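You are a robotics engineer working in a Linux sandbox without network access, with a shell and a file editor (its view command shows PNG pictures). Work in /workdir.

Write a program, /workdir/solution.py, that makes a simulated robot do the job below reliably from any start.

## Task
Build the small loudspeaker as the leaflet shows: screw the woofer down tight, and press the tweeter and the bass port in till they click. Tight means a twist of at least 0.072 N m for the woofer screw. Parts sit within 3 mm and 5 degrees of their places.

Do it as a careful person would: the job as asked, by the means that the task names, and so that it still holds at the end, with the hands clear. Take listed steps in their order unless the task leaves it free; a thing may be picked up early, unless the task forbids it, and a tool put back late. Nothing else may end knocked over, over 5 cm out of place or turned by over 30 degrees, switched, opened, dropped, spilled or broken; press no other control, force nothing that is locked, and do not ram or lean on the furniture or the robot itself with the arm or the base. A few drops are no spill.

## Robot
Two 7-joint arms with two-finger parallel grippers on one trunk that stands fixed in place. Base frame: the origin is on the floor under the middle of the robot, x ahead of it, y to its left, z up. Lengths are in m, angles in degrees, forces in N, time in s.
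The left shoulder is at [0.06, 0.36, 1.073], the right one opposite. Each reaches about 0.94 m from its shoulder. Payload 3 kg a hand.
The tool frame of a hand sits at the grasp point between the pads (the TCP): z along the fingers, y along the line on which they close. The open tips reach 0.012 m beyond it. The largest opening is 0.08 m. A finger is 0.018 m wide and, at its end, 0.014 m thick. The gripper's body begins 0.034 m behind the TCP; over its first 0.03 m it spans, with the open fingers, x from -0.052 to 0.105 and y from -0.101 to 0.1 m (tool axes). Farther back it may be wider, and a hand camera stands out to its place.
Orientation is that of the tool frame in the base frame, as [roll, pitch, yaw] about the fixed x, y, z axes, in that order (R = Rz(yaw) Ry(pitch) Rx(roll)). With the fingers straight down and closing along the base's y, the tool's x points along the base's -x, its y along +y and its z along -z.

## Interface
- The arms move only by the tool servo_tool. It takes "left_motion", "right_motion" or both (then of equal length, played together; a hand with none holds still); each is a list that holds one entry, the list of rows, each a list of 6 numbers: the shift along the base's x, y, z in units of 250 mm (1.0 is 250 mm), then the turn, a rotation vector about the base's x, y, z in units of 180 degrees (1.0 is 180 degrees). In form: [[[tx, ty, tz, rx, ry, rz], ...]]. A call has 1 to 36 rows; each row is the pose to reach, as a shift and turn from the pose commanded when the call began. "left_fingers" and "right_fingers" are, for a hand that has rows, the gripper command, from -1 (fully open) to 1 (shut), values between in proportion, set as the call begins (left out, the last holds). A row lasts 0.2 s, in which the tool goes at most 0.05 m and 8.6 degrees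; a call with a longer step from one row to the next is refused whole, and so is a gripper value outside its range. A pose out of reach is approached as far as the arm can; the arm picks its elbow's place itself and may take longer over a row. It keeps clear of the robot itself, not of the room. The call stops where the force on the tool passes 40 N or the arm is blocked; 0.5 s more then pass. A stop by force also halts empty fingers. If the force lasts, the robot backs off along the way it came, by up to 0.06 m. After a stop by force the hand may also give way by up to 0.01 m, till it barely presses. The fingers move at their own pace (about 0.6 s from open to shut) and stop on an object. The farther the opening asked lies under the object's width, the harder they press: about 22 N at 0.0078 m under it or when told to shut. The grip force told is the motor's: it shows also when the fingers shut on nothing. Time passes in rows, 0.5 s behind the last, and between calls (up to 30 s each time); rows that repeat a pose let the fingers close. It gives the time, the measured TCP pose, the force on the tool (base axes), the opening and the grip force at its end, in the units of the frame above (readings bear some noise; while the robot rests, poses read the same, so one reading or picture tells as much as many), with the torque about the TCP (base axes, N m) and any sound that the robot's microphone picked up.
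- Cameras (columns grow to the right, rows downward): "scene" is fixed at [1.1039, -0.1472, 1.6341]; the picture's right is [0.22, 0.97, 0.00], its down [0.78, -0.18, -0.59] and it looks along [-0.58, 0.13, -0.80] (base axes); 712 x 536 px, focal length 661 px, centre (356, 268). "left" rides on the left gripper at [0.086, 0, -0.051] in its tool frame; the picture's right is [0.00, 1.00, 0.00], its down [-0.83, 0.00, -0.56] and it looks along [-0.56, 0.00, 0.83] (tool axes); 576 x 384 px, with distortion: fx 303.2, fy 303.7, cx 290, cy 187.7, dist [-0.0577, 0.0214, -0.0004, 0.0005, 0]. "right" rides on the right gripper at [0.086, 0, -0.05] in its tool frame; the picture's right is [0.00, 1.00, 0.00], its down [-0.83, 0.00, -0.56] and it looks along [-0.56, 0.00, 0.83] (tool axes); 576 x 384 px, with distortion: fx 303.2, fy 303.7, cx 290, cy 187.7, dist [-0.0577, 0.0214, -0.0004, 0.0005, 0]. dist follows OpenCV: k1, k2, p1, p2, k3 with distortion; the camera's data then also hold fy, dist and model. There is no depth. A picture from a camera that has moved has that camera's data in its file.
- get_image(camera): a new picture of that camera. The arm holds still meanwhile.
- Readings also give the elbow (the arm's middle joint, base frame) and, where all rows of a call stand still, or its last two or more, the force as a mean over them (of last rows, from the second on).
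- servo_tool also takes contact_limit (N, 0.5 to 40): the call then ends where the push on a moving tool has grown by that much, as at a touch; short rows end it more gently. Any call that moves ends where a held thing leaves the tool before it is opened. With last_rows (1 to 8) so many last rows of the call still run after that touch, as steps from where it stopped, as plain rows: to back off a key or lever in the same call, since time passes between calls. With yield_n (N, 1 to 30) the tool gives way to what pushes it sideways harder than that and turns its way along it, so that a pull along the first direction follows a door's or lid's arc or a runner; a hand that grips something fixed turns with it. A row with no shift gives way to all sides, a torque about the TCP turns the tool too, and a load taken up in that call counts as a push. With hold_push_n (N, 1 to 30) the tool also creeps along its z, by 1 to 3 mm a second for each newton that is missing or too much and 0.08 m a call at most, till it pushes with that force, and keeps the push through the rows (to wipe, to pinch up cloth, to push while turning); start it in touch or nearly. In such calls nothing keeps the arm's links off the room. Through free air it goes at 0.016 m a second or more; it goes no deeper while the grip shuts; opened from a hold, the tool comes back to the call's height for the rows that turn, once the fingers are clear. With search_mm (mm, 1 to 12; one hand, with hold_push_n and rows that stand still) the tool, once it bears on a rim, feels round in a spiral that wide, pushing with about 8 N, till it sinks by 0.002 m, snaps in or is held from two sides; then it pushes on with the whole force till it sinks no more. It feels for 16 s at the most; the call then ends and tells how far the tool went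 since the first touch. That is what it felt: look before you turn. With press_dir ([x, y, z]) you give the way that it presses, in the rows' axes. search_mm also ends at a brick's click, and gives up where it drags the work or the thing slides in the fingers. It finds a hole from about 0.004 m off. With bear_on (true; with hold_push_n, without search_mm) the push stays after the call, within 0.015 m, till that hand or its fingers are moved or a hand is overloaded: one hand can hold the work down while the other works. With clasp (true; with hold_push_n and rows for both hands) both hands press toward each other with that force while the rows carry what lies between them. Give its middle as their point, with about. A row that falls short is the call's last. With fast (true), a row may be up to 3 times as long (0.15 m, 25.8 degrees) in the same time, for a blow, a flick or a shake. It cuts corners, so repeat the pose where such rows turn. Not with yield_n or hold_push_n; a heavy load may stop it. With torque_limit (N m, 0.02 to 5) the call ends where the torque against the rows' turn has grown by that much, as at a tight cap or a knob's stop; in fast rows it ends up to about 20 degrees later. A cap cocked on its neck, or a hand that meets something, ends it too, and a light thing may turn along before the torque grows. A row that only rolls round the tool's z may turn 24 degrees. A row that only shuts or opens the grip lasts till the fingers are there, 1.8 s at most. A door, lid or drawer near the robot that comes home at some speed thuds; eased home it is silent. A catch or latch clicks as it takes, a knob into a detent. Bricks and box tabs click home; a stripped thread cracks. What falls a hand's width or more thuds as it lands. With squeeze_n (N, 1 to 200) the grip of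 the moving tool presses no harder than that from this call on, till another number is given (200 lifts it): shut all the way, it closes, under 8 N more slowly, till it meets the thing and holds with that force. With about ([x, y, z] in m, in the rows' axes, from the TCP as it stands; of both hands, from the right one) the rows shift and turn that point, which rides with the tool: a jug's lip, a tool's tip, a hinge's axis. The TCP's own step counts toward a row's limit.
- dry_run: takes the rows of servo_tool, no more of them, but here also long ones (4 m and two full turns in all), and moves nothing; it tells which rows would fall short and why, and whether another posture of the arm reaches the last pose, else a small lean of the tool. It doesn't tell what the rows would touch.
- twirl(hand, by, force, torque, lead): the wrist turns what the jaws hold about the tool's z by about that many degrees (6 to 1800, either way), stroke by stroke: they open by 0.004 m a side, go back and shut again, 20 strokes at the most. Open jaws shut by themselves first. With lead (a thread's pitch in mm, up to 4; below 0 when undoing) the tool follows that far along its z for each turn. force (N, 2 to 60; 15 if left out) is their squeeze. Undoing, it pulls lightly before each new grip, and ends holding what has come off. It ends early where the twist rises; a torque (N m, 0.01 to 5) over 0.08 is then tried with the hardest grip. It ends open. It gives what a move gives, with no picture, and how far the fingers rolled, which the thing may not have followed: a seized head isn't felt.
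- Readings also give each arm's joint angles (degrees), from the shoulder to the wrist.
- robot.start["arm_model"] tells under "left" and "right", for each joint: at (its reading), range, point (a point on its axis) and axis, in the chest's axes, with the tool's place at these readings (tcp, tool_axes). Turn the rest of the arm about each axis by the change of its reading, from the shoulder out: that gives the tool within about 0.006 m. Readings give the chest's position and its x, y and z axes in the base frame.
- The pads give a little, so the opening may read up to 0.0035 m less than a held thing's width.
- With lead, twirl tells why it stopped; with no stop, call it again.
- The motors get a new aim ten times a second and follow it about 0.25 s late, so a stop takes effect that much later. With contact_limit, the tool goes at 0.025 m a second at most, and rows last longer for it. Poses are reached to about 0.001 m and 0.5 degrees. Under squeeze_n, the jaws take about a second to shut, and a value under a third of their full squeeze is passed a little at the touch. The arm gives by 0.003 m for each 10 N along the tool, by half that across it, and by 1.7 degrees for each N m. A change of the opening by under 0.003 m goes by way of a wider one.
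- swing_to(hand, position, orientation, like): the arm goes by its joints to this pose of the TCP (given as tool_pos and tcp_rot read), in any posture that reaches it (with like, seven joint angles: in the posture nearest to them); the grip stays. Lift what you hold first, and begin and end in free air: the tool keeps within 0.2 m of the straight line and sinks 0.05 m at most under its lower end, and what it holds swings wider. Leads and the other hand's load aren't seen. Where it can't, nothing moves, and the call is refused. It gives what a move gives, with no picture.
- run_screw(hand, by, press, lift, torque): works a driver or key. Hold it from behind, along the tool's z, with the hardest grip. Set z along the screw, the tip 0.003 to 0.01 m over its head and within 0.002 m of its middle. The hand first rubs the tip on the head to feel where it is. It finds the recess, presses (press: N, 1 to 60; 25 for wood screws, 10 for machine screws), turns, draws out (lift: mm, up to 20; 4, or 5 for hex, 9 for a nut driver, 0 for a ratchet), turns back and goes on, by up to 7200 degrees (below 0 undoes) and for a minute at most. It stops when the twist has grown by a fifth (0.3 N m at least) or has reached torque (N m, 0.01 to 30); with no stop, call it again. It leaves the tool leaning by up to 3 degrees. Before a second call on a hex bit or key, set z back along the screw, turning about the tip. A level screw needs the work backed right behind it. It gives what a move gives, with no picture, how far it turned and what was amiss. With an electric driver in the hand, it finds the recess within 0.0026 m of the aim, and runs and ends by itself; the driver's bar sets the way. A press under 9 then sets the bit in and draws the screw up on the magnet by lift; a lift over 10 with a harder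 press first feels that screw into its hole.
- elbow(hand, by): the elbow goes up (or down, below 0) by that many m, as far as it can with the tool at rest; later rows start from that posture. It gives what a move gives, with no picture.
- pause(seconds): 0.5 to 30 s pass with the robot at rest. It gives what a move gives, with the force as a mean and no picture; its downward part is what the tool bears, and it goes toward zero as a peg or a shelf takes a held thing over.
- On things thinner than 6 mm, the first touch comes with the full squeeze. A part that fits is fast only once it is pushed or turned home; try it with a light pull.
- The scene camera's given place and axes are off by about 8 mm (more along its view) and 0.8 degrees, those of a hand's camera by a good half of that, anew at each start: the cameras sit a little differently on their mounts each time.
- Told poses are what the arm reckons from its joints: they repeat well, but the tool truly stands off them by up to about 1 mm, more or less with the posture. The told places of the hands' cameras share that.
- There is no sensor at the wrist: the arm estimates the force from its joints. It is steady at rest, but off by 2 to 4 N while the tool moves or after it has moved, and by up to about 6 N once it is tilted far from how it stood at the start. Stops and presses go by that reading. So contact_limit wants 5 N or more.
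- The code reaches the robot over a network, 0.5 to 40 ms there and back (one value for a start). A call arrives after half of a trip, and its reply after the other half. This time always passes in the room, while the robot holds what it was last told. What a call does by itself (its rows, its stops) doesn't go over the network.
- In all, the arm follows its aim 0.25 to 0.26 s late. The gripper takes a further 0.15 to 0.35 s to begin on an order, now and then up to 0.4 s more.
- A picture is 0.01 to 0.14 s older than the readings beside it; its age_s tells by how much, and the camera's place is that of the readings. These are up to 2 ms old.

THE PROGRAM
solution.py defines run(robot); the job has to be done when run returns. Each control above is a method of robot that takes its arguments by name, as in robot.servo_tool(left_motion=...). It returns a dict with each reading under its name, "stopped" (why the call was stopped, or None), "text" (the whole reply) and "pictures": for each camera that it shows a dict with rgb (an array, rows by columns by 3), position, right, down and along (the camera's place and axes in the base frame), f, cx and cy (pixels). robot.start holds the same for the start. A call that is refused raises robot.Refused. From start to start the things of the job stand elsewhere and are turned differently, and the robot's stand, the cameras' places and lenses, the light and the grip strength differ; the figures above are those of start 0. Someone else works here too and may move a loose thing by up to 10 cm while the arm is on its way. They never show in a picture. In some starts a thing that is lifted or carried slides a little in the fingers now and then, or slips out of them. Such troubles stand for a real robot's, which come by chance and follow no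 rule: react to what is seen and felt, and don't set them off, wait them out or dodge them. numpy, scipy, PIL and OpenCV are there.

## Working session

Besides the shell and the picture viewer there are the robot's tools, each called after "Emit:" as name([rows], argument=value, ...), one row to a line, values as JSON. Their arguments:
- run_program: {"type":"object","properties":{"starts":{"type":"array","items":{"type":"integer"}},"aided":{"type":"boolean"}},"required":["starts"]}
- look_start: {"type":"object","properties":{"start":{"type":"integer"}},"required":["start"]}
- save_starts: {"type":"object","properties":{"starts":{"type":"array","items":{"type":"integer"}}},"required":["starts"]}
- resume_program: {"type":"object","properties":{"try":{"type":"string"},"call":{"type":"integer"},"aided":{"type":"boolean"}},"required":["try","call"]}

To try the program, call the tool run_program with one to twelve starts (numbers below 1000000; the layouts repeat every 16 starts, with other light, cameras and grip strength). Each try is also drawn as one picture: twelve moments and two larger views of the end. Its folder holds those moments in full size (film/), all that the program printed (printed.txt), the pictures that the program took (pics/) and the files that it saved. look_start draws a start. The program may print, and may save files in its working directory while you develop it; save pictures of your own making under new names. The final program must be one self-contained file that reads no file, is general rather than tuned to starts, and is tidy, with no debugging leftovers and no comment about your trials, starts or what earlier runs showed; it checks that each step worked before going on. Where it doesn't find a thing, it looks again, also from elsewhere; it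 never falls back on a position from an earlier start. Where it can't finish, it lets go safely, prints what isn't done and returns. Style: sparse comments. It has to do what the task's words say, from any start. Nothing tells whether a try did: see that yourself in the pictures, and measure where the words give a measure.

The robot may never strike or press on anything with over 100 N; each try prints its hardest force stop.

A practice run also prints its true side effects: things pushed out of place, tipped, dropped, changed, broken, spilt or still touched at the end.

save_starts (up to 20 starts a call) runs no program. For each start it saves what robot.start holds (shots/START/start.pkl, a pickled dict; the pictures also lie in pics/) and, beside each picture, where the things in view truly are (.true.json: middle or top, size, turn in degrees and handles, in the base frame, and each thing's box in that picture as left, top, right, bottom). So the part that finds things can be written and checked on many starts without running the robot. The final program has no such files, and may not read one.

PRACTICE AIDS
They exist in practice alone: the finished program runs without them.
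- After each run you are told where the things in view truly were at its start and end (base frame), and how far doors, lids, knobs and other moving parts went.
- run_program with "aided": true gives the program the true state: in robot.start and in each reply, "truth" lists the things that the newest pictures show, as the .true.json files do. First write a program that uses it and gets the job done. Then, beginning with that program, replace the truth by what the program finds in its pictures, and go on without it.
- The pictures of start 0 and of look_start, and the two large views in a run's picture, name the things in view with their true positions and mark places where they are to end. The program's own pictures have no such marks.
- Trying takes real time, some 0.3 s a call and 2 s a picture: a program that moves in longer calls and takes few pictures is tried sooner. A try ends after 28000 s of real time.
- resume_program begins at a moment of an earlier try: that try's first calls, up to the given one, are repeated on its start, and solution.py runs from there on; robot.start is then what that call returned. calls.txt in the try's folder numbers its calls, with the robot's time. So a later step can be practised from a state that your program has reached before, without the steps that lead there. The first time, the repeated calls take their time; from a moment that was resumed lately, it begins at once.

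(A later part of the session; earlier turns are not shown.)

```bash
cd /workdir; ls; wc -l src/*; cat mk.sh; cat /tmp/t.py; cat /tmp/stop3.py
```

```text
__pycache__
dev
mk.sh
pics
runs
shots
solution.py
src
src_old_aided
start0
tab.py
   240 src/a_geometry.py
   174 src/b_planning.py
   122 src/d1_looks.py
   251 src/d2_fitting.py
   193 src/d3_search.py
   194 src/d4_bench.py
   201 src/e_arm.py
   725 src/f_job.py
  2100 total
#!/bin/bash
cd /workdir
case $1 in
 dev) cat src/*.py dev/harness.py $2 > solution.py;;
 final) cat src/*.py > solution.py;;
esac
python -m py_compile solution.py && wc -l solution.py
def run(robot):
    job=resumed(robot,'062_start104',43); arm=job.arms[0]; arm.yaw=arm.pose[3]; cab=job.bench.one('cabinet')
    def state(tag):
        v=arm.view(); p,R=arm.frame; t=min((x for x in REC.truth if x['name']=='woofer screw'),key=lambda x:length(np.array(x['centre'])-p))
        print(tag,'w',arm.opening,'screw',(np.array(t['centre'])-p)@R*1000,'tilt',t['tilt'],'z',t['centre'][2],'pitch',arm.pose[4].round(),[x['centre'] for x in REC.truth if 'cabinet' in x['name']]); return v
    state('start'); arm.clings=True
    job.attempt(job.fit,[s for s in SCREWS if s not in job.bench.filled]); print(len(job.bench.filled)); state('end')
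STOP_AFTER=3
```

```bash
cd /workdir; cat src/f_job.py
```

```text
# ---------------------------------------------------------------- moving and looking round

# Where a camera stands beside the cabinet, and the hand's yaw and pitch there.
LOOKOUTS = ((-0.14, 0.11, 15, 15), (0.02, 0.17, 90, 20), (0.14, 0.13, 150, 35), (0.20, 0.02, 180, 42))


class Looker:
    def __init__(self, robot):
        self.robot = robot
        self.readings = dict(robot.start)
        self.arms = [Arm(robot, side, self.readings) for side in ('right', 'left')]
        self.bench = Bench()
        self.calibrated = False
        self.tried = set()
        self.failures = 0

    def held(self):
        return [arm.held.kind for arm in self.arms if arm.held]

    def travel(self, arm, goal, opening=None):
        for other in self.arms:
            if other is not arm:
                self.park(other)
        self.go(arm, goal, opening)

    def reach(self, arm, goal, opening=None):
        """Travels to a pose if there is a way; tells whether there was."""
        with suppress(NoWay):
            self.travel(arm, goal, opening)
            return True
        return False

    def go(self, arm, goal, opening=None):
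        try:
            self.follow_route(arm, goal, opening)
        except NoWay:
            arm.retreat(self.bench.all('wall'))
            self.follow_route(arm, goal, opening)

    def follow_route(self, arm, goal, opening):
        balls = arm.balls() if opening is None else np.vstack([arm.balls(), hand_balls(opening)])
        corners = route(arm, arm.unwound(goal), balls, self.bench.obstacles() + [self.bench.table])
        if corners[0][2] > arm.pose[2] + MM:
            arm.move(corners[0], step=0.02)
        arm.move(*corners[1:], step=0.025 if arm.held else 0.04, opening=opening)

    def park(self, arm):
        if length(arm.pose[:3] - arm.home[:3]) > 0.02:
            self.go(arm, arm.home)
            if abs(arm.joints[2]) > np.radians(10):
                arm.swing_home()

    def view_among(self, arms, poses, costs, watch=None):
        """A view from the best of the poses that can be got to; none if there is no such pose."""
        balls = np.vstack([arm.balls() for arm in arms]) + [0, 0, 0, 0.01]
        for arm, pose in choose(arms, poses, costs, balls, self.bench.obstacles(), [self.bench.table], watch, 0 * UP, 3):
            if self.reach(arm, pose):
                return [arm.view(masked=True)]
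        return []

    def view_about(self, arm, target, distance, yaw, pitch):
        changes = grid(range(-30, 31, 10), range(-10, 11, 5), (0, 0.04, 0.08))
        poses = shifted(viewing(target, distance, yaw + changes[:, 0], pitch + changes[:, 1]), UP * changes[:, 2:])
        return self.view_among([arm], poses, length(changes / [15, 10, 0.03]))

    def close_views(self, point, pitch=5):
        """Two views of a point on top of something, from close by and from different sides."""
        arms, views = [arm for arm in self.arms if not arm.held], []
        distances, yaws, pitches = grid((0.125, 0.15, 0.18, 0.22, 0.27), range(0, 360, 20), range(-25, 36, 10)).T
        poses = viewing(point, distances, yaws, pitches)
        costs = (distances - 0.125) / 0.02 + ((pitches - pitch) / 20) ** 2
        for _ in range(2):
            views += self.view_among(arms, poses, costs, point + UP * 6 * MM)
            if views:
                arms = [arm for arm in arms if arm.mount is views[0].mount]
                costs = costs + 8 * np.maximum(0, np.cos(np.radians(yaws - arms[0].pose[3])) + 0.5)
        if views:
            self.bench.align(views)
        return views

    def survey(self):
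        """Views of the whole table; after each failure they are taken from other places."""
        wider, aside = ((1, 0), (1.3, 0.04), (0.75, -0.05))[self.failures % 3]
        views = self.view_about(self.arms[0], [0.46, aside - 0.02, 1.22], 0, 0, 20)
        if not views:
            raise NoWay('no way to look at the table')
        if not self.bench.things:
            self.bench.things.append(self.bench.find_cabinet(views))
        middle = self.bench.one('cabinet').p * [1, 1, 0]
        for arm in self.arms:
            for x, y, yaw, pitch in LOOKOUTS:
                eye = middle + [x * min(wider, 1.1), y * arm.sign * wider, 1.14]
                views += self.view_about(arm, eye, 0, -arm.sign * yaw, pitch)
        return views

    def calibrate(self, views):
        """Finds how each camera sits on its hand; adds the views taken for that."""
        own = {arm: [view for view in views if view.mount is arm.mount] for arm in self.arms}
        for arm in self.arms:
            fit_mount(arm.mount, self.bench.one('cabinet'), own[arm], [], 12)
        self.bench.map_large(views, self.held())
        cabinet = self.bench.one('cabinet')
        for arm in self.arms[::-1]:
            for yaw, pitch in ((170, 25), (90, -5), (0, 25), (-40, 0)):
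                own[arm] += self.view_about(arm, cabinet.world([0, 0, 0.1]), 0.17, -arm.sign * yaw, pitch)
            for reach in (6, 2):
                fit_mount(arm.mount, cabinet, own[arm], self.bench.others(cabinet), reach)
        self.calibrated = True
        return sum(own.values(), [])

    def look_round(self):
        bench, views = self.bench, self.survey()
        if not self.calibrated:
            views = self.calibrate(views)
        before = bench.things
        bench.map_large(views, self.held())
        bench.map_parts(views, before, self.held(), SURE + 0.15 * max(0, self.failures - 1))
        self.clear_doubts()

    def clear_doubts(self):
        """Looks closely at seats that may be filled and at what may be a part; weak fits count for want of better."""
        bench, fits = self.bench, []

        def adopt(least, least_for_screws):
            for share, thing in ranked(fits):
                if share > (least_for_screws if thing.kind == 'screw' else least) \
                        and bench.lacking(thing.kind, self.held()) and thing not in bench.things:
                    bench.things.append(thing)

        for seat in SEATS:
            if seat in self.tried - bench.filled and bench.lacking(seat.kind, self.held()):
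                views = self.close_views(bench.one('cabinet').world(seat.at(seat.mouth - seat.foot[2])))
                bench.check_seat(seat, views)
                if views and seat not in bench.filled:
                    fits += bench.search_near(bench.rider(seat), views)
        while bench.doubts:
            adopt(FAIR, FAIR)
            share, doubt = bench.doubts[0]
            if bench.lacking(doubt.kind, self.held()):
                views = self.close_views(np.r_[centre(doubt)[:2], doubt.bounds()[1][2]])
                fits += bench.search_near(doubt, views) if views else []
                if stands(doubt) and (not views or doubt.kind != 'screw'):
                    fits.append((min(share - 0.05, FAIR), doubt))
            bench.doubts.pop(0)
        adopt(LIKELY, FAINT)


# ---------------------------------------------------------------- handling

def displacement(thing, home):
    """How far a thing is out of place, as a share of what is allowed."""
    return max(length(thing.p - home.p) / 0.05, abs((thing.yaw - home.yaw + 90) % 180 - 90) / 30)


class Handler(Looker):
    def __init__(self, robot):
        super().__init__(robot)
        self.homes = {}

    def ways_to_take(self, thing, things=None, count=1, grip=None):
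        grip = grip or grip_for(thing)
        things = self.bench.obstacles(thing) if things is None else [other for other in things if other is not thing]
        poses, costs = grasps(thing, grip)
        costs = costs + min(self.failures, 2) * (1 + np.cos(np.radians(poses[:, 3] + 137 * self.failures)))
        grounds = [other for other in things if other.kind in ('cabinet', 'woofer') and thing.p[2] > TABLE + 0.08]
        return choose(self.arms, poses, costs, hand_balls(grip.opening * MM), [t for t in things if t not in grounds],
                      grounds + [self.bench.table], thing.world(np.array(grip.point) * MM) + UP * 0.01 * (not thing.upright),
                      count=count)

    def ways_to_drag(self, base, goal):
        train, ways = self.bench.train(base), []
        handle, goal, things = train[-1], self.bench.slid(base, goal)[-1], self.bench.obstacles(*train)
        hand = hand_balls(grip_for(handle).opening * MM)
        for arm, pose in self.ways_to_take(handle, count=20):
            end = arm.unwound(placings(handle.within(pose[:3], axes(pose)), pose, goal.p, [goal.yaw])[0])
            way = between(pose, end)
            if abs(end[3] - pose[3]) < 90 and np.isfinite(arm.strain(way, things)).all() \
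                    and clearance(posed(hand, way), things).min() > 2 * SAFE:
                ways.append((arm, pose))
                if len(ways) > 2:
                    break
        return ways

    def approach(self, thing, ways, grip):
        for arm, pose in ways:
            if self.reach(arm, shifted(pose, HOVER), grip.opening * MM):
                return arm, pose
        raise NoWay('no way to take the %s' % thing.kind)

    def grasp(self, thing, grip, find_ways):
        point = np.array(grip.point) * MM
        lying_screw = thing.kind == 'screw' and 15 < thing.tilt < 130
        for _ in range(3):
            arm, pose = self.approach(thing, find_ways(), grip)
            before = thing.world(point)
            if not lying_screw:
                self.bench.locate([arm.view()], thing)
            shift = thing.world(point) - before
            if length(shift) < 3.5 * MM:
                break
        else:
            raise Trouble('the %s does not keep still' % thing.kind)
        goal = pose[:3] + shift
        if arm.feel(goal + UP * 6 * MM - arm.pose[:3], 4 * MM, 9):
            arm.feel(goal - arm.pose[:3], 4 * MM, 9)
        if arm.pose[2] - goal[2] > 1.8 * MM:
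            raise Trouble('something is in the way at the %s' % thing.kind)
        if lying_screw:
            arm.feel(-UP * 5 * MM, limit=5)
        arm.fingers(0)
        if not max(grip.width - 4.5, 1) < arm.opening / MM < (grip.width or grip.opening) + 2:
            self.bench.misses.append(centre(thing))
            arm.rise(MM)
            arm.fingers(grip.opening * MM)
            raise Trouble('the fingers missed the %s' % thing.kind)
        arm.held = thing.within(*arm.frame)
        arm.held.p[1] -= arm.held.world(point)[1]
        arm.pinch = arm.held.world(point)
        return arm

    def take(self, thing, grip=None):
        grip = grip or grip_for(thing)
        arm = self.grasp(thing, grip, lambda: self.ways_to_take(thing, count=6, grip=grip))
        self.bench.things.remove(thing)
        if thing.kind != 'screw' and grip.width:
            arm.see_gripped(arm.view(), self.bench.others())
        return arm

    def release(self, arm):
        thing, arm.held, arm.clings = arm.load, None, False
        arm.fingers(min(0.08, arm.opening + 0.011))
        arm.rise(0.03, 0.01)
        return thing

    def choose_release(self, arm, poses, costs):
        """The best of some poses in which the fingers have room to open, if any."""
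        balls = hand_balls(min(0.08, arm.opening + 0.011)) - [0, 0, 0, 2.5 * MM]
        table = replace(self.bench.table, p=self.bench.table.p - UP * 2.5 * MM)
        return [pose for _, pose in choose([arm], poses, costs, balls, self.bench.obstacles(), [table])]

    def way_to_place(self, arm, base, spots, yaws, lifts=(0,)):
        """Which spot of a base suits the held thing, at which of the yaws, and how far above it the hand must let go."""
        for lift, (number, spot) in itertools.product(lifts, enumerate(spots)):
            poses = placings(arm.held, arm.pose, base.world(spot) + UP * lift, np.add(yaws, base.yaw))
            # A screw shows best with the dark woofer behind it.
            inward = -axes(poses)[:, :, 0] @ base.R[:, :2] @ spot[:2] / 0.03 * (arm.held.kind == 'screw')
            for pose in self.choose_release(arm, poses, 1.5 + inward):
                return number, arm.held.carried(pose[:3], axes(pose)).yaw - base.yaw, lift
        raise NoWay('no way to place the %s' % arm.held.kind)

    def aim(self, arm, base, spot, yaw):
        """Holds a thing upright over a spot of a base, looking at both from close by."""
        for looks in range(4):
            pose = arm.unwound(placings(arm.held, arm.pose, base.world(spot) + UP * 0.014, [base.yaw + yaw])[0])
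            off = max(length(pose[:3] - arm.pose[:3]) / (4 * MM), length(turn_between(arm.frame[1], axes(pose))) / 4)
            if looks and off < 1 + looks // 3:
                return arm.move(pose)
            if looks < 3:
                self.travel(arm, pose)
                view = arm.view()
                self.bench.locate([view], base, arm.load)
                arm.see_held(view, self.bench.others())
        raise Trouble('could not line up the %s' % arm.held.kind)

    def still_upright(self, arm):
        """A screw that catches on its hole may tip in the fingers instead of stopping the hand."""
        if arm.held.kind == 'screw':
            arm.see_held(arm.view(), self.bench.others())
        return arm.load.upright

    def insert(self, arm, base, mouth, yaw, depth):
        """Lowers the foot of the held thing that deep into a hole of a base."""
        cross = np.array([(0, 1), (0, -1), (1, 0), (-1, 0)])
        for x, y in ((0, 0), *cross * 1.2, *SQUARE * 1.3, *cross * 2.5):
            self.aim(arm, base, mouth, yaw)
            rim = base.world(mouth)
            arm.sink(rim + turn(arm.pose[3]) @ [x * MM, y * MM, 2 * MM])
            if arm.feel(UP * (rim[2] - min(depth, 6 * MM) - arm.load.p[2])):
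                if depth > 7 * MM:
                    arm.feel(UP * (rim[2] - depth - arm.load.p[2]), 3 * MM)
                if arm.load.p[2] < rim[2] - depth + min(depth / 3, 8 * MM) and self.still_upright(arm):
                    return
            arm.rise(rim[2] + 0.014 - arm.load.p[2])
        raise Trouble('the %s did not go in' % arm.held.kind)

    def free_spots(self, thing, things, keep_free=None, step=15):
        """Places on the table for a thing, nearest first, out of the way of other things and of some balls."""
        reach = span(450, step)
        moves = grid(reach, reach, (0,)) * MM
        for move in moves[np.argsort(length(moves), kind='stable')]:
            goal = replace(thing, p=thing.p + move)
            if self.bench.room(goal.p[None]) > 0.035:
                outline = goal.outline()
                if clearance(outline, things) > 0.015 and self.bench.room(outline[::4]) > 0.015 \
                        and (keep_free is None or clearance(keep_free, [goal]) > 0.015):
                    yield goal

    def handy_spot(self, thing, things, keep_free=None):
        """The nearest free place from which a thing can be taken again."""
        spots = itertools.islice(self.free_spots(thing, things, keep_free), 40)
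        return next((spot for spot in spots if self.ways_to_take(spot, things)), None)
< truncated lines 304-417 >
... < SAFE + 6 * MM] = np.inf
            for i in np.argsort(cost)[:1 if move.any() else 30:3]:
                if np.isfinite(cost[i]):
                    movers = [thing for thing, gone in zip(loose, hit[:, i]) if gone]
                    yield cost[i], base, steps[-1] if move.any() else base, movers, np.vstack([bodies[i], swept])

    def make_room(self, target, grip):
        """Moves what keeps the hands from a thing; tells whether there was a way to."""
        bench = self.bench
        loose = [thing for thing in bench.things if thing.kind in ('port', 'tweeter')
                 and thing is not target and thing.upright and self.ways_to_take(thing)]
        plans = [sorted(self.room_plans(target, grip, base, loose), key=lambda plan: plan[0])[:25]
                 for base in bench.things if base.kind in HEAVY and bench.train(base)[-1].kind in GRIPS]
        for _, base, place, movers, keep_free in sorted(sum(plans, []), key=lambda plan: plan[0]):
            things, goals = bench.obstacles(*movers, *bench.train(base)) + bench.slid(base, place), []
            for thing in movers:
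                goals.append(self.handy_spot(thing, things + bench.slid(base, base), keep_free))
                if goals[-1] is None:
                    break
                things.append(goals[-1])
            else:
                if self.ways_to_take(target, things, grip=grip) \
                        and (movers if place is base else self.ways_to_drag(base, place)):
                    for thing, goal in zip(movers, goals):
                        self.set_down(self.take(thing), [goal])
                    if place is not base:
                        self.homes.setdefault(base.kind, replace(base))
                        self.drag(base, place)
                    return True
        return False


# ---------------------------------------------------------------- the job

class Job(Handler):
    def __init__(self, robot):
        super().__init__(robot)
        self.mapped = self.checked = False
        self.checks = 0
        self.notes = []

    def fetch(self, kind):
        """The arm that holds a thing of a kind, which it takes if need be."""
        for arm in self.arms:
            if arm.held and arm.held.kind == kind:
                return arm
        self.empty_hands()
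        for _ in range(4):
            things = self.bench.all(kind) or [self.bench.one(kind)]
            efforts = [effort(ways[0][1][None])[0] if ways else np.inf for ways in map(self.ways_to_take, things)]
            if min(efforts) < np.inf:
                thing = things[np.argmin(efforts)]
                if kind == 'driver' and thing.upright:
                    self.homes[kind] = replace(thing)
                return self.take(thing)
            aims = [(thing, grip_for(thing)) for thing in things] + [
                (thing, LOOSE_GRIPS[kind]) for thing in things if kind in LOOSE_GRIPS and not thing.upright]
            if not any(map(self.lay_out, things)) and not any(itertools.starmap(self.make_room, aims)):
                break
        for thing in things:
            if kind == 'screw' and thing.upright and self.ways_to_take(thing, grip=SKEW_GRIP):
                return self.take(thing, SKEW_GRIP)
        raise NoWay('no room to take the %s' % kind)

    def empty_hands(self):
        for arm in self.arms:
            if arm.held and arm.held.kind == 'driver':
                self.stow_driver()
            elif arm.held:
                things = self.bench.obstacles()
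                spots = self.roomy_spots(Thing(arm.held.kind, np.r_[arm.load.p[:2], TABLE]), things)
                self.set_down(arm, (spot for spot in spots if self.ways_to_take(spot, things)))

    def comb(self, arm):
        """Turns a screw that lies across the fingers along them, by drawing its shaft over the cabinet's edge."""
        cabinet, way = self.bench.one('cabinet'), np.sign(arm.lean)
        side, along, slant, height = grid((0, 180), (-85, -48, 0, 48, 85), (20, 28, 36), range(8, 14)).T
        pitch = arm.lean - way * slant
        poses = np.c_[np.zeros((len(side), 3)), cabinet.yaw + side + 90 * (1 + way), pitch, 0 * side]
        outward = np.outer(np.cos(np.radians(side)), cabinet.R[:, 0])
        beyond = height * np.tan(np.radians(np.minimum(way * pitch, 30))) - 2
        poses[:, :3] = cabinet.world(np.c_[0 * side, along, 100 + height] * MM) + outward * (55 - beyond[:, None]) * MM
        poses[:, :3] -= axes(poses) @ arm.pinch
        things = [thing for thing in self.bench.obstacles() if thing is not cabinet]
        costs = slant / 20 + height / 2 + np.abs(along) / 60
        for _, end in choose([arm], poses, costs, hand_balls(arm.opening), things, [cabinet], count=4):
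            start = shifted(end, turn(end[3])[:, 0] * way * -0.026)
            if self.reach(arm, start):
                before = cabinet.p
                with suppress(Trouble):
                    self.bench.locate([arm.view()], cabinet, arm.load)
                arm.servo([start] * 4, squeeze_n=4)
                arm.servo(between(start, shifted(end, cabinet.p - before), 1.2 * MM), contact_limit=20)
                arm.fingers(0)
                arm.rise(0.02)
                arm.held = pitched(arm.held, arm.lean - end[4] + np.clip(end[4], -30, 30), (arm.pinch, np.eye(3)))
                return arm.see_held(arm.view(), self.bench.others())

    def gauge_beside(self, arm, seat, yaw):
        cabinet = self.bench.one('cabinet')
        for outward in ((1.42, 1, 0), (1, 1.42, 0)):
            spot = seat.at() * outward + UP * 0.1
            if self.choose_release(arm, placings(arm.held, arm.pose, cabinet.world(spot), [cabinet.yaw + yaw]), np.zeros(1)):
                self.aim(arm, cabinet, spot, yaw)
                if arm.gauge(cabinet.world(spot)):
                    return
                self.empty_hands()
                raise Trouble('the screw sat askew in the fingers')

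    def fit(self, seats):
        """Sets a part into one of the seats."""
        bench, kind = self.bench, seats[0].kind
        arm, cabinet = self.fetch(kind), bench.one('cabinet')
        if kind == 'screw' and 46 < abs(arm.lean) < 100:
            self.comb(arm)
        seats = sorted(seats, key=lambda seat: length(cabinet.world(seat.at()) - arm.pose[:3]))
        yaws = range(0, 360, {'woofer': 90, 'screw': 8}.get(kind, 15))
        lifts = np.arange(2, 8.5) if kind == 'screw' else np.arange(0, 20, 2)
        try:
            number, yaw, lift = self.way_to_place(arm, cabinet, [seat.at(seat.proud) for seat in seats], yaws, lifts * MM)
        except NoWay:
            self.empty_hands()
            raise
        seat = seats[number]
        if kind == 'screw':
            self.gauge_beside(arm, seat, yaw)
        self.tried.add(seat)
        clicks = arm.clicks
        self.insert(arm, cabinet, seat.at(seat.mouth - seat.foot[2]), yaw, seat.depth - (lift or -MM))
        held, width = arm.held, arm.opening
        if arm.clings:
            # Pressing holds the cabinet still while the pad pulls away from the head.
            arm.feel(-UP * 12 * MM, limit=15)
        self.release(arm)
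        view = arm.view()
        bench.locate([view], cabinet, bench.rider(seat))
        bench.check_seat(seat, [view])
        if seat not in bench.filled:
            arm.take_back(held, width)
            raise Trouble('the %s is not in its place' % kind)
        if seat in (TWEETER, PORT) and arm.clicks > clicks:
            bench.fast.add(seat)

    def press_home(self, seat):
        cabinet = self.bench.one('cabinet')
        self.empty_hands()
        top = seat.at(SOLIDS[seat.kind][-1].surface()[:, 2].max() / MM)
        poses = np.array([[*cabinet.world(top + UP * 0.015), cabinet.yaw + yaw, 0, 0] for yaw in (-90, 90)])
        arms = sorted(self.arms, key=lambda arm: length(arm.pose[:3] - poses[0, :3]))
        ways = [way for arm in arms for way in choose([arm], poses, np.zeros(2), hand_balls(0.022),
                                                      self.bench.obstacles(seat), [self.bench.table])]
        if not ways:
            raise NoWay('no way to press the %s' % seat.kind)
        arm, pose = ways[0]
        self.travel(arm, shifted(pose, UP * 0.017), 0.022)
        self.bench.locate([arm.view()], cabinet)
        clicks = arm.clicks
        arm.feel(cabinet.world(top + UP * 0.017) - arm.pose[:3], 3 * MM)
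        for _ in range(12):
            if arm.clicks > clicks or arm.read('wrist_force')[2] > 28 \
                    or arm.servo(np.linspace(arm.pose, shifted(arm.pose, -UP * 1.5 * MM), 4)[1:]):
                break
        arm.rise(0.03)
        if arm.clicks == clicks:
            self.bench.filled.discard(seat)
            raise Trouble('the %s did not click' % seat.kind)
        self.bench.fast.add(seat)

    def run_down(self, arm, head):
        """Leans the driver on a screw, which starts it, and follows till it stalls; tells whether it did."""
        arm.sink(head + UP * 2 * MM)
        arm.feel(-UP * 10 * MM, limit=6)
        top, stops, loaded = arm.pose[2], [], False
        for _ in range(12):
            feed = np.outer(np.arange(1, 31), -UP) * (0.09 if loaded else 0.11) * MM
            loaded = not arm.servo([shifted(arm.pose, by) for by in feed], contact_limit=10 if loaded else 16)
            sunk = head[2] - arm.load.p[2]
            if sunk > 0.013:
                break
            if not loaded:
                deep = top - arm.pose[2] > 3.2 * MM or sunk > 5.7 * MM
                stops.append((sunk, deep))
                if deep and len(stops) > 1 and stops[-2][1] and sunk - stops[-2][0] < 0.7 * MM:
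                    return True
                if len(stops) > 3 and sunk - stops[-4][0] < 0.7 * MM:
                    break
        return False

    def drive(self, seat):
        arm = self.fetch('driver')
        if arm.held.R[2, 2] > -0.96:
            return self.stow_driver()
        cabinet, head = self.bench.one('cabinet'), seat.at(seat.proud + 20)
        yaw = self.way_to_place(arm, cabinet, [head], range(0, 360, 15))[1]
        for _ in range(2):
            self.aim(arm, cabinet, head, yaw)
            stalled = self.run_down(arm, cabinet.world(head))
            arm.rise(0.028)
            if stalled:
                self.bench.fast.add(seat)
                self.checked = False
                return
        self.bench.filled.discard(seat)
        raise Trouble('the driver did not take the screw')

    def stow_driver(self):
        arm, stand = self.fetch('driver'), self.bench.one('stand')
        home = self.homes.get('driver', stand).yaw - stand.yaw
        for turns in ((0,), (-20, -10, 10, 20), range(0, 360, 15)):
            with suppress(NoWay):
                yaw = self.way_to_place(arm, stand, [HOLSTER], np.add(turns, home))[1]
                break
        else:
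            raise NoWay('no way to put the driver back')
        self.insert(arm, stand, UP * 0.07, yaw, 0.07 - HOLSTER[2])
        driver = Thing('driver', stand.world(HOLSTER), turn(self.release(arm).yaw))
        self.bench.things.append(driver)
        self.bench.locate([arm.view()], driver)

    def check_screws(self):
        """Looks at the heads from the side; one that stands proud is to be driven again."""
        bench = self.bench
        views = self.close_views(bench.one('cabinet').world([0, 0, 0.112]), pitch=-15)
        proud = set()
        for seat in SCREWS:
            share, screw = bench.in_seat(seat, views)
            if share > LIKELY and screw.p[2] - bench.rider(seat).p[2] > 1.2 * MM:
                proud.add(seat)
        self.checks += 1
        if self.checks < 3:
            bench.fast -= proud
        elif proud:
            self.notes.append('a screw still looks proud of the woofer')
        self.checked = True

    def astray(self, kind):
        return kind in self.homes and not self.bench.fast and any(
            displacement(thing, self.homes[kind]) > 0.6 for thing in self.bench.all(kind))

    def put_back(self, kind):
        base, home = self.bench.one(kind), self.homes[kind]
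        if self.failures > 2:
            self.notes.append('the %s is not back in its place' % self.homes.pop(kind).kind)
            return
        if kind == 'stand':
            home.R = base.R
        self.empty_hands()
        self.drag(base, home)

    def steps(self):
        """What is left to do, in order: (words, action) pairs."""
        filled, fast = self.bench.filled, self.bench.fast
        empty = [seat for seat in SCREWS if seat not in filled]
        loose = [seat for seat in SCREWS if seat not in fast]
        stowed = any(driver.upright for driver in self.bench.all('driver'))
        steps = [
            (WOOFER not in filled, 'set the woofer in', lambda: self.fit([WOOFER])),
            (empty, 'put the screws in', lambda: self.fit(empty)),
            (self.astray('cabinet'), 'put the cabinet back', lambda: self.put_back('cabinet')),
            (self.astray('stand'), "put the driver's stand back", lambda: self.put_back('stand')),
            (loose, 'drive the screws', lambda: self.drive(loose[0])),
            (not stowed, 'put the driver back', self.stow_driver),
            (not self.checked, 'check the screws', self.check_screws),
            (TWEETER not in filled, 'set the tweeter in', lambda: self.fit([TWEETER])),
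            (TWEETER not in fast, 'press the tweeter home', lambda: self.press_home(TWEETER)),
            (PORT not in filled, 'set the bass port in', lambda: self.fit([PORT])),
            (PORT not in fast, 'press the bass port home', lambda: self.press_home(PORT)),
        ]
        return [(words, action) for due, words, action in steps if due]

    def attempt(self, action, *arguments):
        try:
            action(*arguments)
            return True
        except Exception as trouble:
            print('Setback: %s.' % trouble)
            return False

    def advance(self):
        if not self.mapped:
            self.look_round()
            self.mapped = True
        if self.failures > 2:
            self.empty_hands()
        for _, action in self.steps()[:1]:
            action()

    def let_go(self, arm):
        if arm.held:
            arm.feel(UP * (TABLE - arm.load.bounds()[0][2]), 0.01)
            self.release(arm)

    def build(self):
        for _ in range(60):
            if not self.steps() or self.failures > 6:
                break
            self.mapped = self.attempt(self.advance)
            self.failures = 0 if self.mapped else self.failures + 1
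        self.attempt(self.empty_hands)
        for arm in self.arms:
            self.attempt(self.let_go, arm)
        for arm in sorted(self.arms, key=lambda arm: arm.pose[2]):
            self.attempt(self.park, arm)
        undone = [words for words, _ in self.steps()] + self.notes
        print('Not done: %s.' % '; '.join(undone) if undone else 'The loudspeaker is built.')


def run(robot):
    Job(robot).build()
```

```bash
cd /workdir; cat src/e_arm.py
```

```text
# ---------------------------------------------------------------- the arms

PARKED = {'left': [0.50, 0.31, 1.29], 'right': [0.48, -0.38, 1.20]}


class Arm:
    def __init__(self, robot, side, readings):
        self.robot, self.side, self.readings = robot, side, readings
        self.sign = 1 if side == 'left' else -1
        self.chain = Chain(robot.start['arm_model'][side], np.array(robot.start['chest position']))
        self.home = np.r_[PARKED[side], 0, 0, 0]
        self.mount = np.zeros(6)
        self.held = self.pinch = None
        self.yaw = self.clicks = 0
        self.clings = False

    def read(self, name):
        return np.array(self.readings['%s_%s' % (self.side, name)], float)

    @property
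    def pose(self):
        R = Rotation.from_euler('xyz', self.read('tcp_rot'), degrees=True).as_matrix()
        angles = Rotation.from_matrix(R @ DOWN).as_euler('ZYX', degrees=True)
        return self.unwound(np.r_[self.read('tool_pos'), angles])

    @property
    def joints(self):
        return np.radians(self.read('joint angles'))

    def unwound(self, poses):
        """The same poses with the yaw near the last one commanded, or else inside the wrist's range."""
        poses = np.array(poses, float)
        low = -180 - 85 * self.sign
        change = (poses[..., 3] - self.yaw + 180) % 360 - 180
        poses[..., 3] = np.where(np.abs(change) < 30, self.yaw + change, (poses[..., 3] - low) % 360 + low)
        return poses

    def strain(self, poses, things):
        """How awkward each pose is; infinite where it is out of reach or the arm would touch."""
        q, reached = self.chain.solve(poses, self.joints, self.pose)
        twisted = reached & (np.abs(q[:, 4]) > np.radians(70))
        if twisted.any():
            reached[twisted] = self.chain.solve(shifted(poses[twisted], UP * 0.25), q[twisted], poses[twisted])[1]
        spare = np.degrees(np.minimum(q - self.chain.limits[:, 0], self.chain.limits[:, 1] - q)).min(1)
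        gap = clearance(self.chain.balls(q), things, 0.03)
        cost = np.maximum(0, [12 - spare, *([[50], [22]] - np.degrees(q.T[[3, 5]]))]).T @ [1 / 8, 1 / 8, 1 / 5]
        cost += (0.03 - gap) / 0.015
        cost += (q[:, 2] / 0.9) ** 2 + np.maximum(0, 0.1 - self.sign * poses[:, 1]) * 2 + 0.3 * (self.sign > 0)
        return np.where(reached & (gap > SAFE), cost, np.inf)

    @property
    def opening(self):
        return float(self.read('grip_width'))

    @property
    def frame(self):
        pose = self.pose
        return pose[:3], axes(pose)

    @property
    def load(self):
        """What the hand holds, in the base frame."""
        return self.held.carried(*self.frame)

    @property
    def lean(self):
        """How far the top of the held thing is tipped toward the camera."""
        return np.degrees(np.arctan2(self.held.R[0, 2], -self.held.R[2, 2]))

    def balls(self):
        return np.vstack([hand_balls(self.opening)] + ([as_balls(self.held.surface())] if self.held else []))

    def servo(self, poses, opening=None, **options):
        start, poses = self.pose, np.atleast_2d(poses)
        turns = turn_between(axes(start), axes(poses)) / 180
        options[self.side + '_motion'] = [np.c_[(poses[:, :3] - start[:3]) / 0.25, turns].tolist()]
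        if opening is not None:
            options[self.side + '_fingers'] = float(np.clip(1 - opening / 0.04, -1, 1))
        reply = self.robot.servo_tool(**options)
        self.readings.update(reply)
        self.yaw = poses[-1, 3]
        self.clicks += 'snap' in reply['text']
        stopped = reply['stopped'] or ''
        if self.held and (self.opening < 0.8 * MM or 'left the tool' in stopped):
            kind, self.held = self.held.kind, None
            self.servo([self.pose] * 3, self.opening + 0.01)
            raise Trouble('the %s left the fingers' % kind)
        if 'was blocked' in stopped:
            raise Trouble('the %s arm was blocked' % self.side)
        return stopped

    def move(self, *corners, step=0.04, opening=None):
        rows, last = [], self.pose
        for corner in corners:
            if length(corner - last) > 1e-4:
                rows += [*between(last, corner, step, 6.3), corner]
            last = corner
        rows = rows[:-1] or [last]
        for first in range(0, len(rows), 26):
            stopped = self.servo(rows[first:first + 26], opening)
            if stopped:
                raise Trouble('the %s arm was stopped: %s' % (self.side, stopped))
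        if length(self.pose[:3] - last[:3]) > 6 * MM or length(turn_between(axes(self.pose), axes(last))) > 4:
            raise NoWay('the %s arm fell short' % self.side)

    def swing_home(self):
        """Goes by its joints to the parking place, in the plainest posture; tells whether it could."""
        plain = self.chain.solve(self.home[None], np.radians([0, -10, 0, 110, 0, 80, 0]), self.home)[0][0]
        try:
            reply = self.robot.swing_to(hand=self.side, position=self.home[:3].tolist(), orientation=[180, 0, 180],
                                        like=np.degrees(plain).tolist())
        except self.robot.Refused:
            return False
        self.readings.update(reply)
        return True

    def retreat(self, things):
        """Leaves an awkward posture: up as far as the elbow has room, then home, if need be with the hand levelled."""
        way = between(self.pose, shifted(self.pose, UP * max(0, 1.2 - self.pose[2])), 0.015)
        room = clearance(self.chain.balls(self.chain.solve(way, self.joints, self.pose)[0]), things) > 0
        self.servo(way[:max(1, np.argmin([*(room | (way[:, 2] < 1.05)), False]))])
        if not self.swing_home():
            self.servo(np.linspace(self.pose, self.pose * [1, 1, 1, 0.8, 0, 0], 21)[1:])
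            self.swing_home()

    def rise(self, by, step=0.015):
        self.servo(between(self.pose, shifted(self.pose, UP * by), step))

    def sink(self, spot, stages=3):
        """Brings the foot of the held thing down to a spot in steps, each taking up the last one's error."""
        for z in np.linspace(self.load.p[2], spot[2], stages + 1)[1:]:
            error = np.r_[spot[:2], z] - self.load.p
            if length(error[:2]) < 0.3 * MM:
                error[:2] = 0
            self.servo(between(self.pose, shifted(self.pose, error), 4 * MM))

    def feel(self, by, step=1.2 * MM, limit=7.0):
        """Shifts the hand downward until something is in the way; tells whether it got all the way."""
        goal = self.pose[:3] + by
        for _ in range(6):
            start = self.pose
            stopped = self.servo(between(start, shifted(start, by), max(step, length(by) / 34)), contact_limit=limit)
            by = UP * (goal[2] - self.pose[2])
            if -by[2] < (0.5 if stopped else 1.8) * MM:
                return True
            if not stopped or 'passed its limit' in stopped or start[2] - self.pose[2] < 0.4 * MM:
                break
        return False

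    def gauge(self, spot):
        """Touches a level spot with the held thing's foot, which tells how far along the line of sight that is.

        Tells whether the thing is held about as thought."""
        self.sink(spot + UP * 4 * MM, 1)
        touched = not self.feel(-UP * 10 * MM)
        sight = self.held.p - EYE
        shift = sight * (spot[2] - self.load.p[2]) / (self.frame[1] @ sight)[2]
        self.rise(0.016)
        if touched and length(shift) < 6 * MM:
            self.held.p, self.pinch = self.held.p + shift, self.pinch + shift
            return True
        return False

    def fingers(self, opening):
        for _ in range(3):
            before = self.opening
            self.servo([self.pose] * 5, opening, squeeze_n=200)
            if abs(self.opening - opening) < MM or opening == 0 and self.read('grasp_force') > 12 \
                    and abs(self.opening - before) < 0.5 * MM:
                break

    def take_back(self, held, width):
        """Grips a screw again if it has clung to a pad."""
        if held.kind == 'screw':
            self.fingers(0)
            self.clings = abs(self.opening - width) < 2.5 * MM
            self.held = held if self.clings else None

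    def view(self, masked=False):
        """A new picture; masked leaves out the held thing like the fingers."""
        picture = self.robot.get_image(camera=self.side)['pictures'][self.side]
        p, R = self.frame
        fingers = [Thing('finger', p + R[:, 1] * side * self.opening / 2, R * [side, side, 1]) for side in (-1, 1)]
        return View(picture, self.mount, fingers + ([self.load] if masked and self.held else []))

    def see_gripped(self, view, others):
        """Finds how closing the fingers has moved a thing."""
        p, R = self.frame
        share, seen = refine(self.load, [view], others, spread_of(0.6, 0.4, 0.1, 0.7, 1, 2), (p + R @ self.pinch, R))
        if share > LIKELY:
            self.held = seen.within(p, R)

    def see_held(self, view, others):
        """Finds how a thing has slid or tipped in the fingers."""
        p, R = self.frame
        fit = (refit_screw if self.held.kind == 'screw' else refit)(self.load, [view], others, (p + R @ self.pinch, R))
        if fit[0] < FAINT:
            raise Trouble('the %s does not show in the fingers' % self.held.kind)
        self.held = fit[1].within(p, R)
```

```bash
cd /workdir; sed -n 300,420p src/f_job.py
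```

```text
    def handy_spot(self, thing, things, keep_free=None):
        """The nearest free place from which a thing can be taken again."""
        spots = itertools.islice(self.free_spots(thing, things, keep_free), 40)
        return next((spot for spot in spots if self.ways_to_take(spot, things)), None)

    def roomy_spots(self, thing, things):
        """Some free places for a thing, those far from all that is tall first."""
        spots = list(self.free_spots(thing, things, step=25))
        tall = [other for other in things if other.bounds()[1][2] > TABLE + 0.04]
        costs = [0.05 * length(spot.p - thing.p) - clearance(np.array([[*centre(spot)[:2], TABLE + 0.055, 0]]), tall, 0.12)
                 for spot in spots]
        return [spots[i] for i in np.argsort(costs)[:40]]

    def set_down(self, arm, goals):
        """Sets the held part on the table, as upright as the hand can, at the first of some places that suits."""
        poses = np.vstack([placings(arm.held, arm.pose, 0 * UP, range(0, 360, 15)),
                           grid((0,), (0,), (0,), range(0, 360, 15), range(-40, 51, 5), (0,))])
        tilts = np.degrees(np.arccos(np.clip(axes(poses)[:, 2] @ arm.held.R[:, 2], -1, 1)))
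        for most, goal in itertools.product((12, 101, 181), goals):
            if self.put_down(arm, lowered(arm.held, poses[tilts < most], goal.p), tilts[tilts < most]):
                return
        raise NoWay('no way to set the %s down' % arm.held.kind)

    def put_down(self, arm, poses, costs):
        """Leaves the held part on the table in the best of some poses; tells whether any of them suited."""
        poses = self.choose_release(arm, shifted(poses, UP * MM), costs)
        if not poses or not self.reach(arm, shifted(poses[0], UP * 0.014)):
            return False
        arm.feel(-UP * (0.03 if arm.held.kind == 'screw' else 0.0155), 2 * MM)
        held, width, thing = arm.held, arm.opening, self.release(arm)
        if not thing.upright:
            self.bench.doubts.append((0, thing))
            self.clear_doubts()
            return True
        thing = Thing(thing.kind, np.r_[thing.p[:2], TABLE], turn(thing.yaw))
        try:
            self.bench.locate([arm.view()], thing)
        except Trouble:
            arm.take_back(held, width)
            raise
        self.bench.things.append(thing)
        return True

    def lay_out(self, thing):
        """Shifts a fallen part to where it can be taken properly; tells whether there was a way to."""
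        grip = LOOSE_GRIPS.get(thing.kind)
        if thing.upright or not grip or not self.ways_to_take(thing, grip=grip):
            return False
        arm = self.take(thing, grip)
        # Closing the fingers has turned it square to them.
        skew = (arm.pose[3] - heading(thing) + 90) % 180 - 90
        arm.held = spun(arm.load, skew - 90 * round(skew / 110)).within(*arm.frame)
        thing, things = arm.load, self.bench.obstacles()
        thing.p[2] += TABLE - thing.surface()[:, 2].min()
        tips = span(20, 5)
        for spot in self.roomy_spots(thing, things):
            for angle in (0, 30, -30, 60, -60, 90, -90, 120, -120, 150, -150, 180):
                if self.ways_to_take(spun(spot, angle), things):
                    poses = arm.pose + grid((0,), (0,), (0,), (angle,), tips, (0,))
                    poses = lowered(arm.held, poses, np.r_[centre(spot)[:2], TABLE], hand_balls(arm.opening))
                    if self.put_down(arm, poses, np.abs(tips) / 5):
                        return True
        raise NoWay('no free place for the %s' % thing.kind)

    def drag(self, base, goal):
        """Slides the cabinet along by the wall of a hole, or the stand by the driver in it."""
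        train = self.bench.train(base)
        arm = self.grasp(train[-1], grip_for(train[-1]), lambda: self.ways_to_drag(base, goal))
        end = self.bench.slid(base, goal)[-1]
        try:
            arm.move(arm.unwound(placings(arm.held, arm.pose, end.p, [end.yaw])[0]), step=4 * MM)
        finally:
            end = self.release(arm) if arm.held else end
            for thing in train:
                thing.p, thing.R = np.r_[end.p[:2], thing.p[2]], turn(thing.yaw + end.yaw - train[-1].yaw)
        self.bench.locate([arm.view()], base)

    def reaches(self, target, grip, fixed):
        """Balls of hand and arm in the ways to take a thing that only the fixed things leave, and their costs."""
        poses, costs = grasps(target, grip)
        hands = posed(hand_balls(grip.opening * MM)[::4], poses)
        usable = np.flatnonzero((clearance(hands, fixed) > SAFE + 3 * MM) & (clearance(hands, [self.bench.table]) > MM))
        usable = usable[::len(usable) // 600 + 1]
        bodies, totals = [np.zeros((0, hands.shape[1] + 9, 4))], [np.zeros(0)]
        for arm in self.arms if len(usable) else ():
            own = arm.unwound(poses[usable])
            total = costs[usable] + arm.strain(own, fixed)
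            body = np.hstack([hands[usable], arm.chain.balls(arm.chain.solve(own, arm.joints, arm.pose)[0])])
            bodies.append(body[np.isfinite(total)])
            totals.append(total[np.isfinite(total)])
        return np.vstack(bodies), np.concatenate(totals)

    def room_plans(self, target, grip, base, loose):
        """Ways to get at a thing: their cost, where a heavy base goes, what else must go and what must stay free."""
        bench = self.bench
        fixed = bench.obstacles(target, *loose, *bench.train(base))
        bodies, costs = self.reaches(target, grip, fixed)
        if not len(costs):
            return
        in_way = np.array([clearance(bodies, [thing]) < SAFE + 3 * MM for thing in loose], bool).reshape(-1, len(costs))
        gaps = [(thing, min(0.01, clearance(base.outline(), [thing]) - MM)) for thing in fixed + [target]]
        reach, angles = range(-90, 91, 15), (0, -12, 12, -24, 24) if base.kind == 'cabinet' else (0,)
        for move in grid(reach, reach, angles) if base.kind == 'stand' or TWEETER not in bench.filled else np.zeros((1, 3)):
            steps = [Thing(base.kind, base.p + [x * MM, y * MM, 0], turn(angle) @ base.R)
                     for x, y, angle in np.outer(np.linspace(0.2, 1, 6), move)]
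            swept = np.vstack([step.outline() for step in steps])
            hit, cost = in_way, np.where(in_way.any(0), costs, np.inf)
            if move.any():
                # Once the driving has begun, nothing heavy is moved so far that it would have to go back.
                if bench.fast and displacement(steps[-1], self.homes.get(base.kind, base)) > 0.85:
                    continue
                if any(clearance(swept, [thing]) < least for thing, least in gaps) \
                        or bench.room(steps[-1].outline()[::4]) < 0.003:
                    continue
                hit = in_way | np.array([clearance(swept, [thing]) < 0.012 for thing in loose], bool)[:, None]
                cost = costs + 2 + length(move * [1, 1, 3]) / 40
            cost = cost + 1.5 * hit.sum(0)
            cost[clearance(bodies, bench.slid(base, steps[-1])) < SAFE + 6 * MM] = np.inf
            for i in np.argsort(cost)[:1 if move.any() else 30:3]:
                if np.isfinite(cost[i]):
                    movers = [thing for thing, gone in zip(loose, hit[:, i]) if gone]
```

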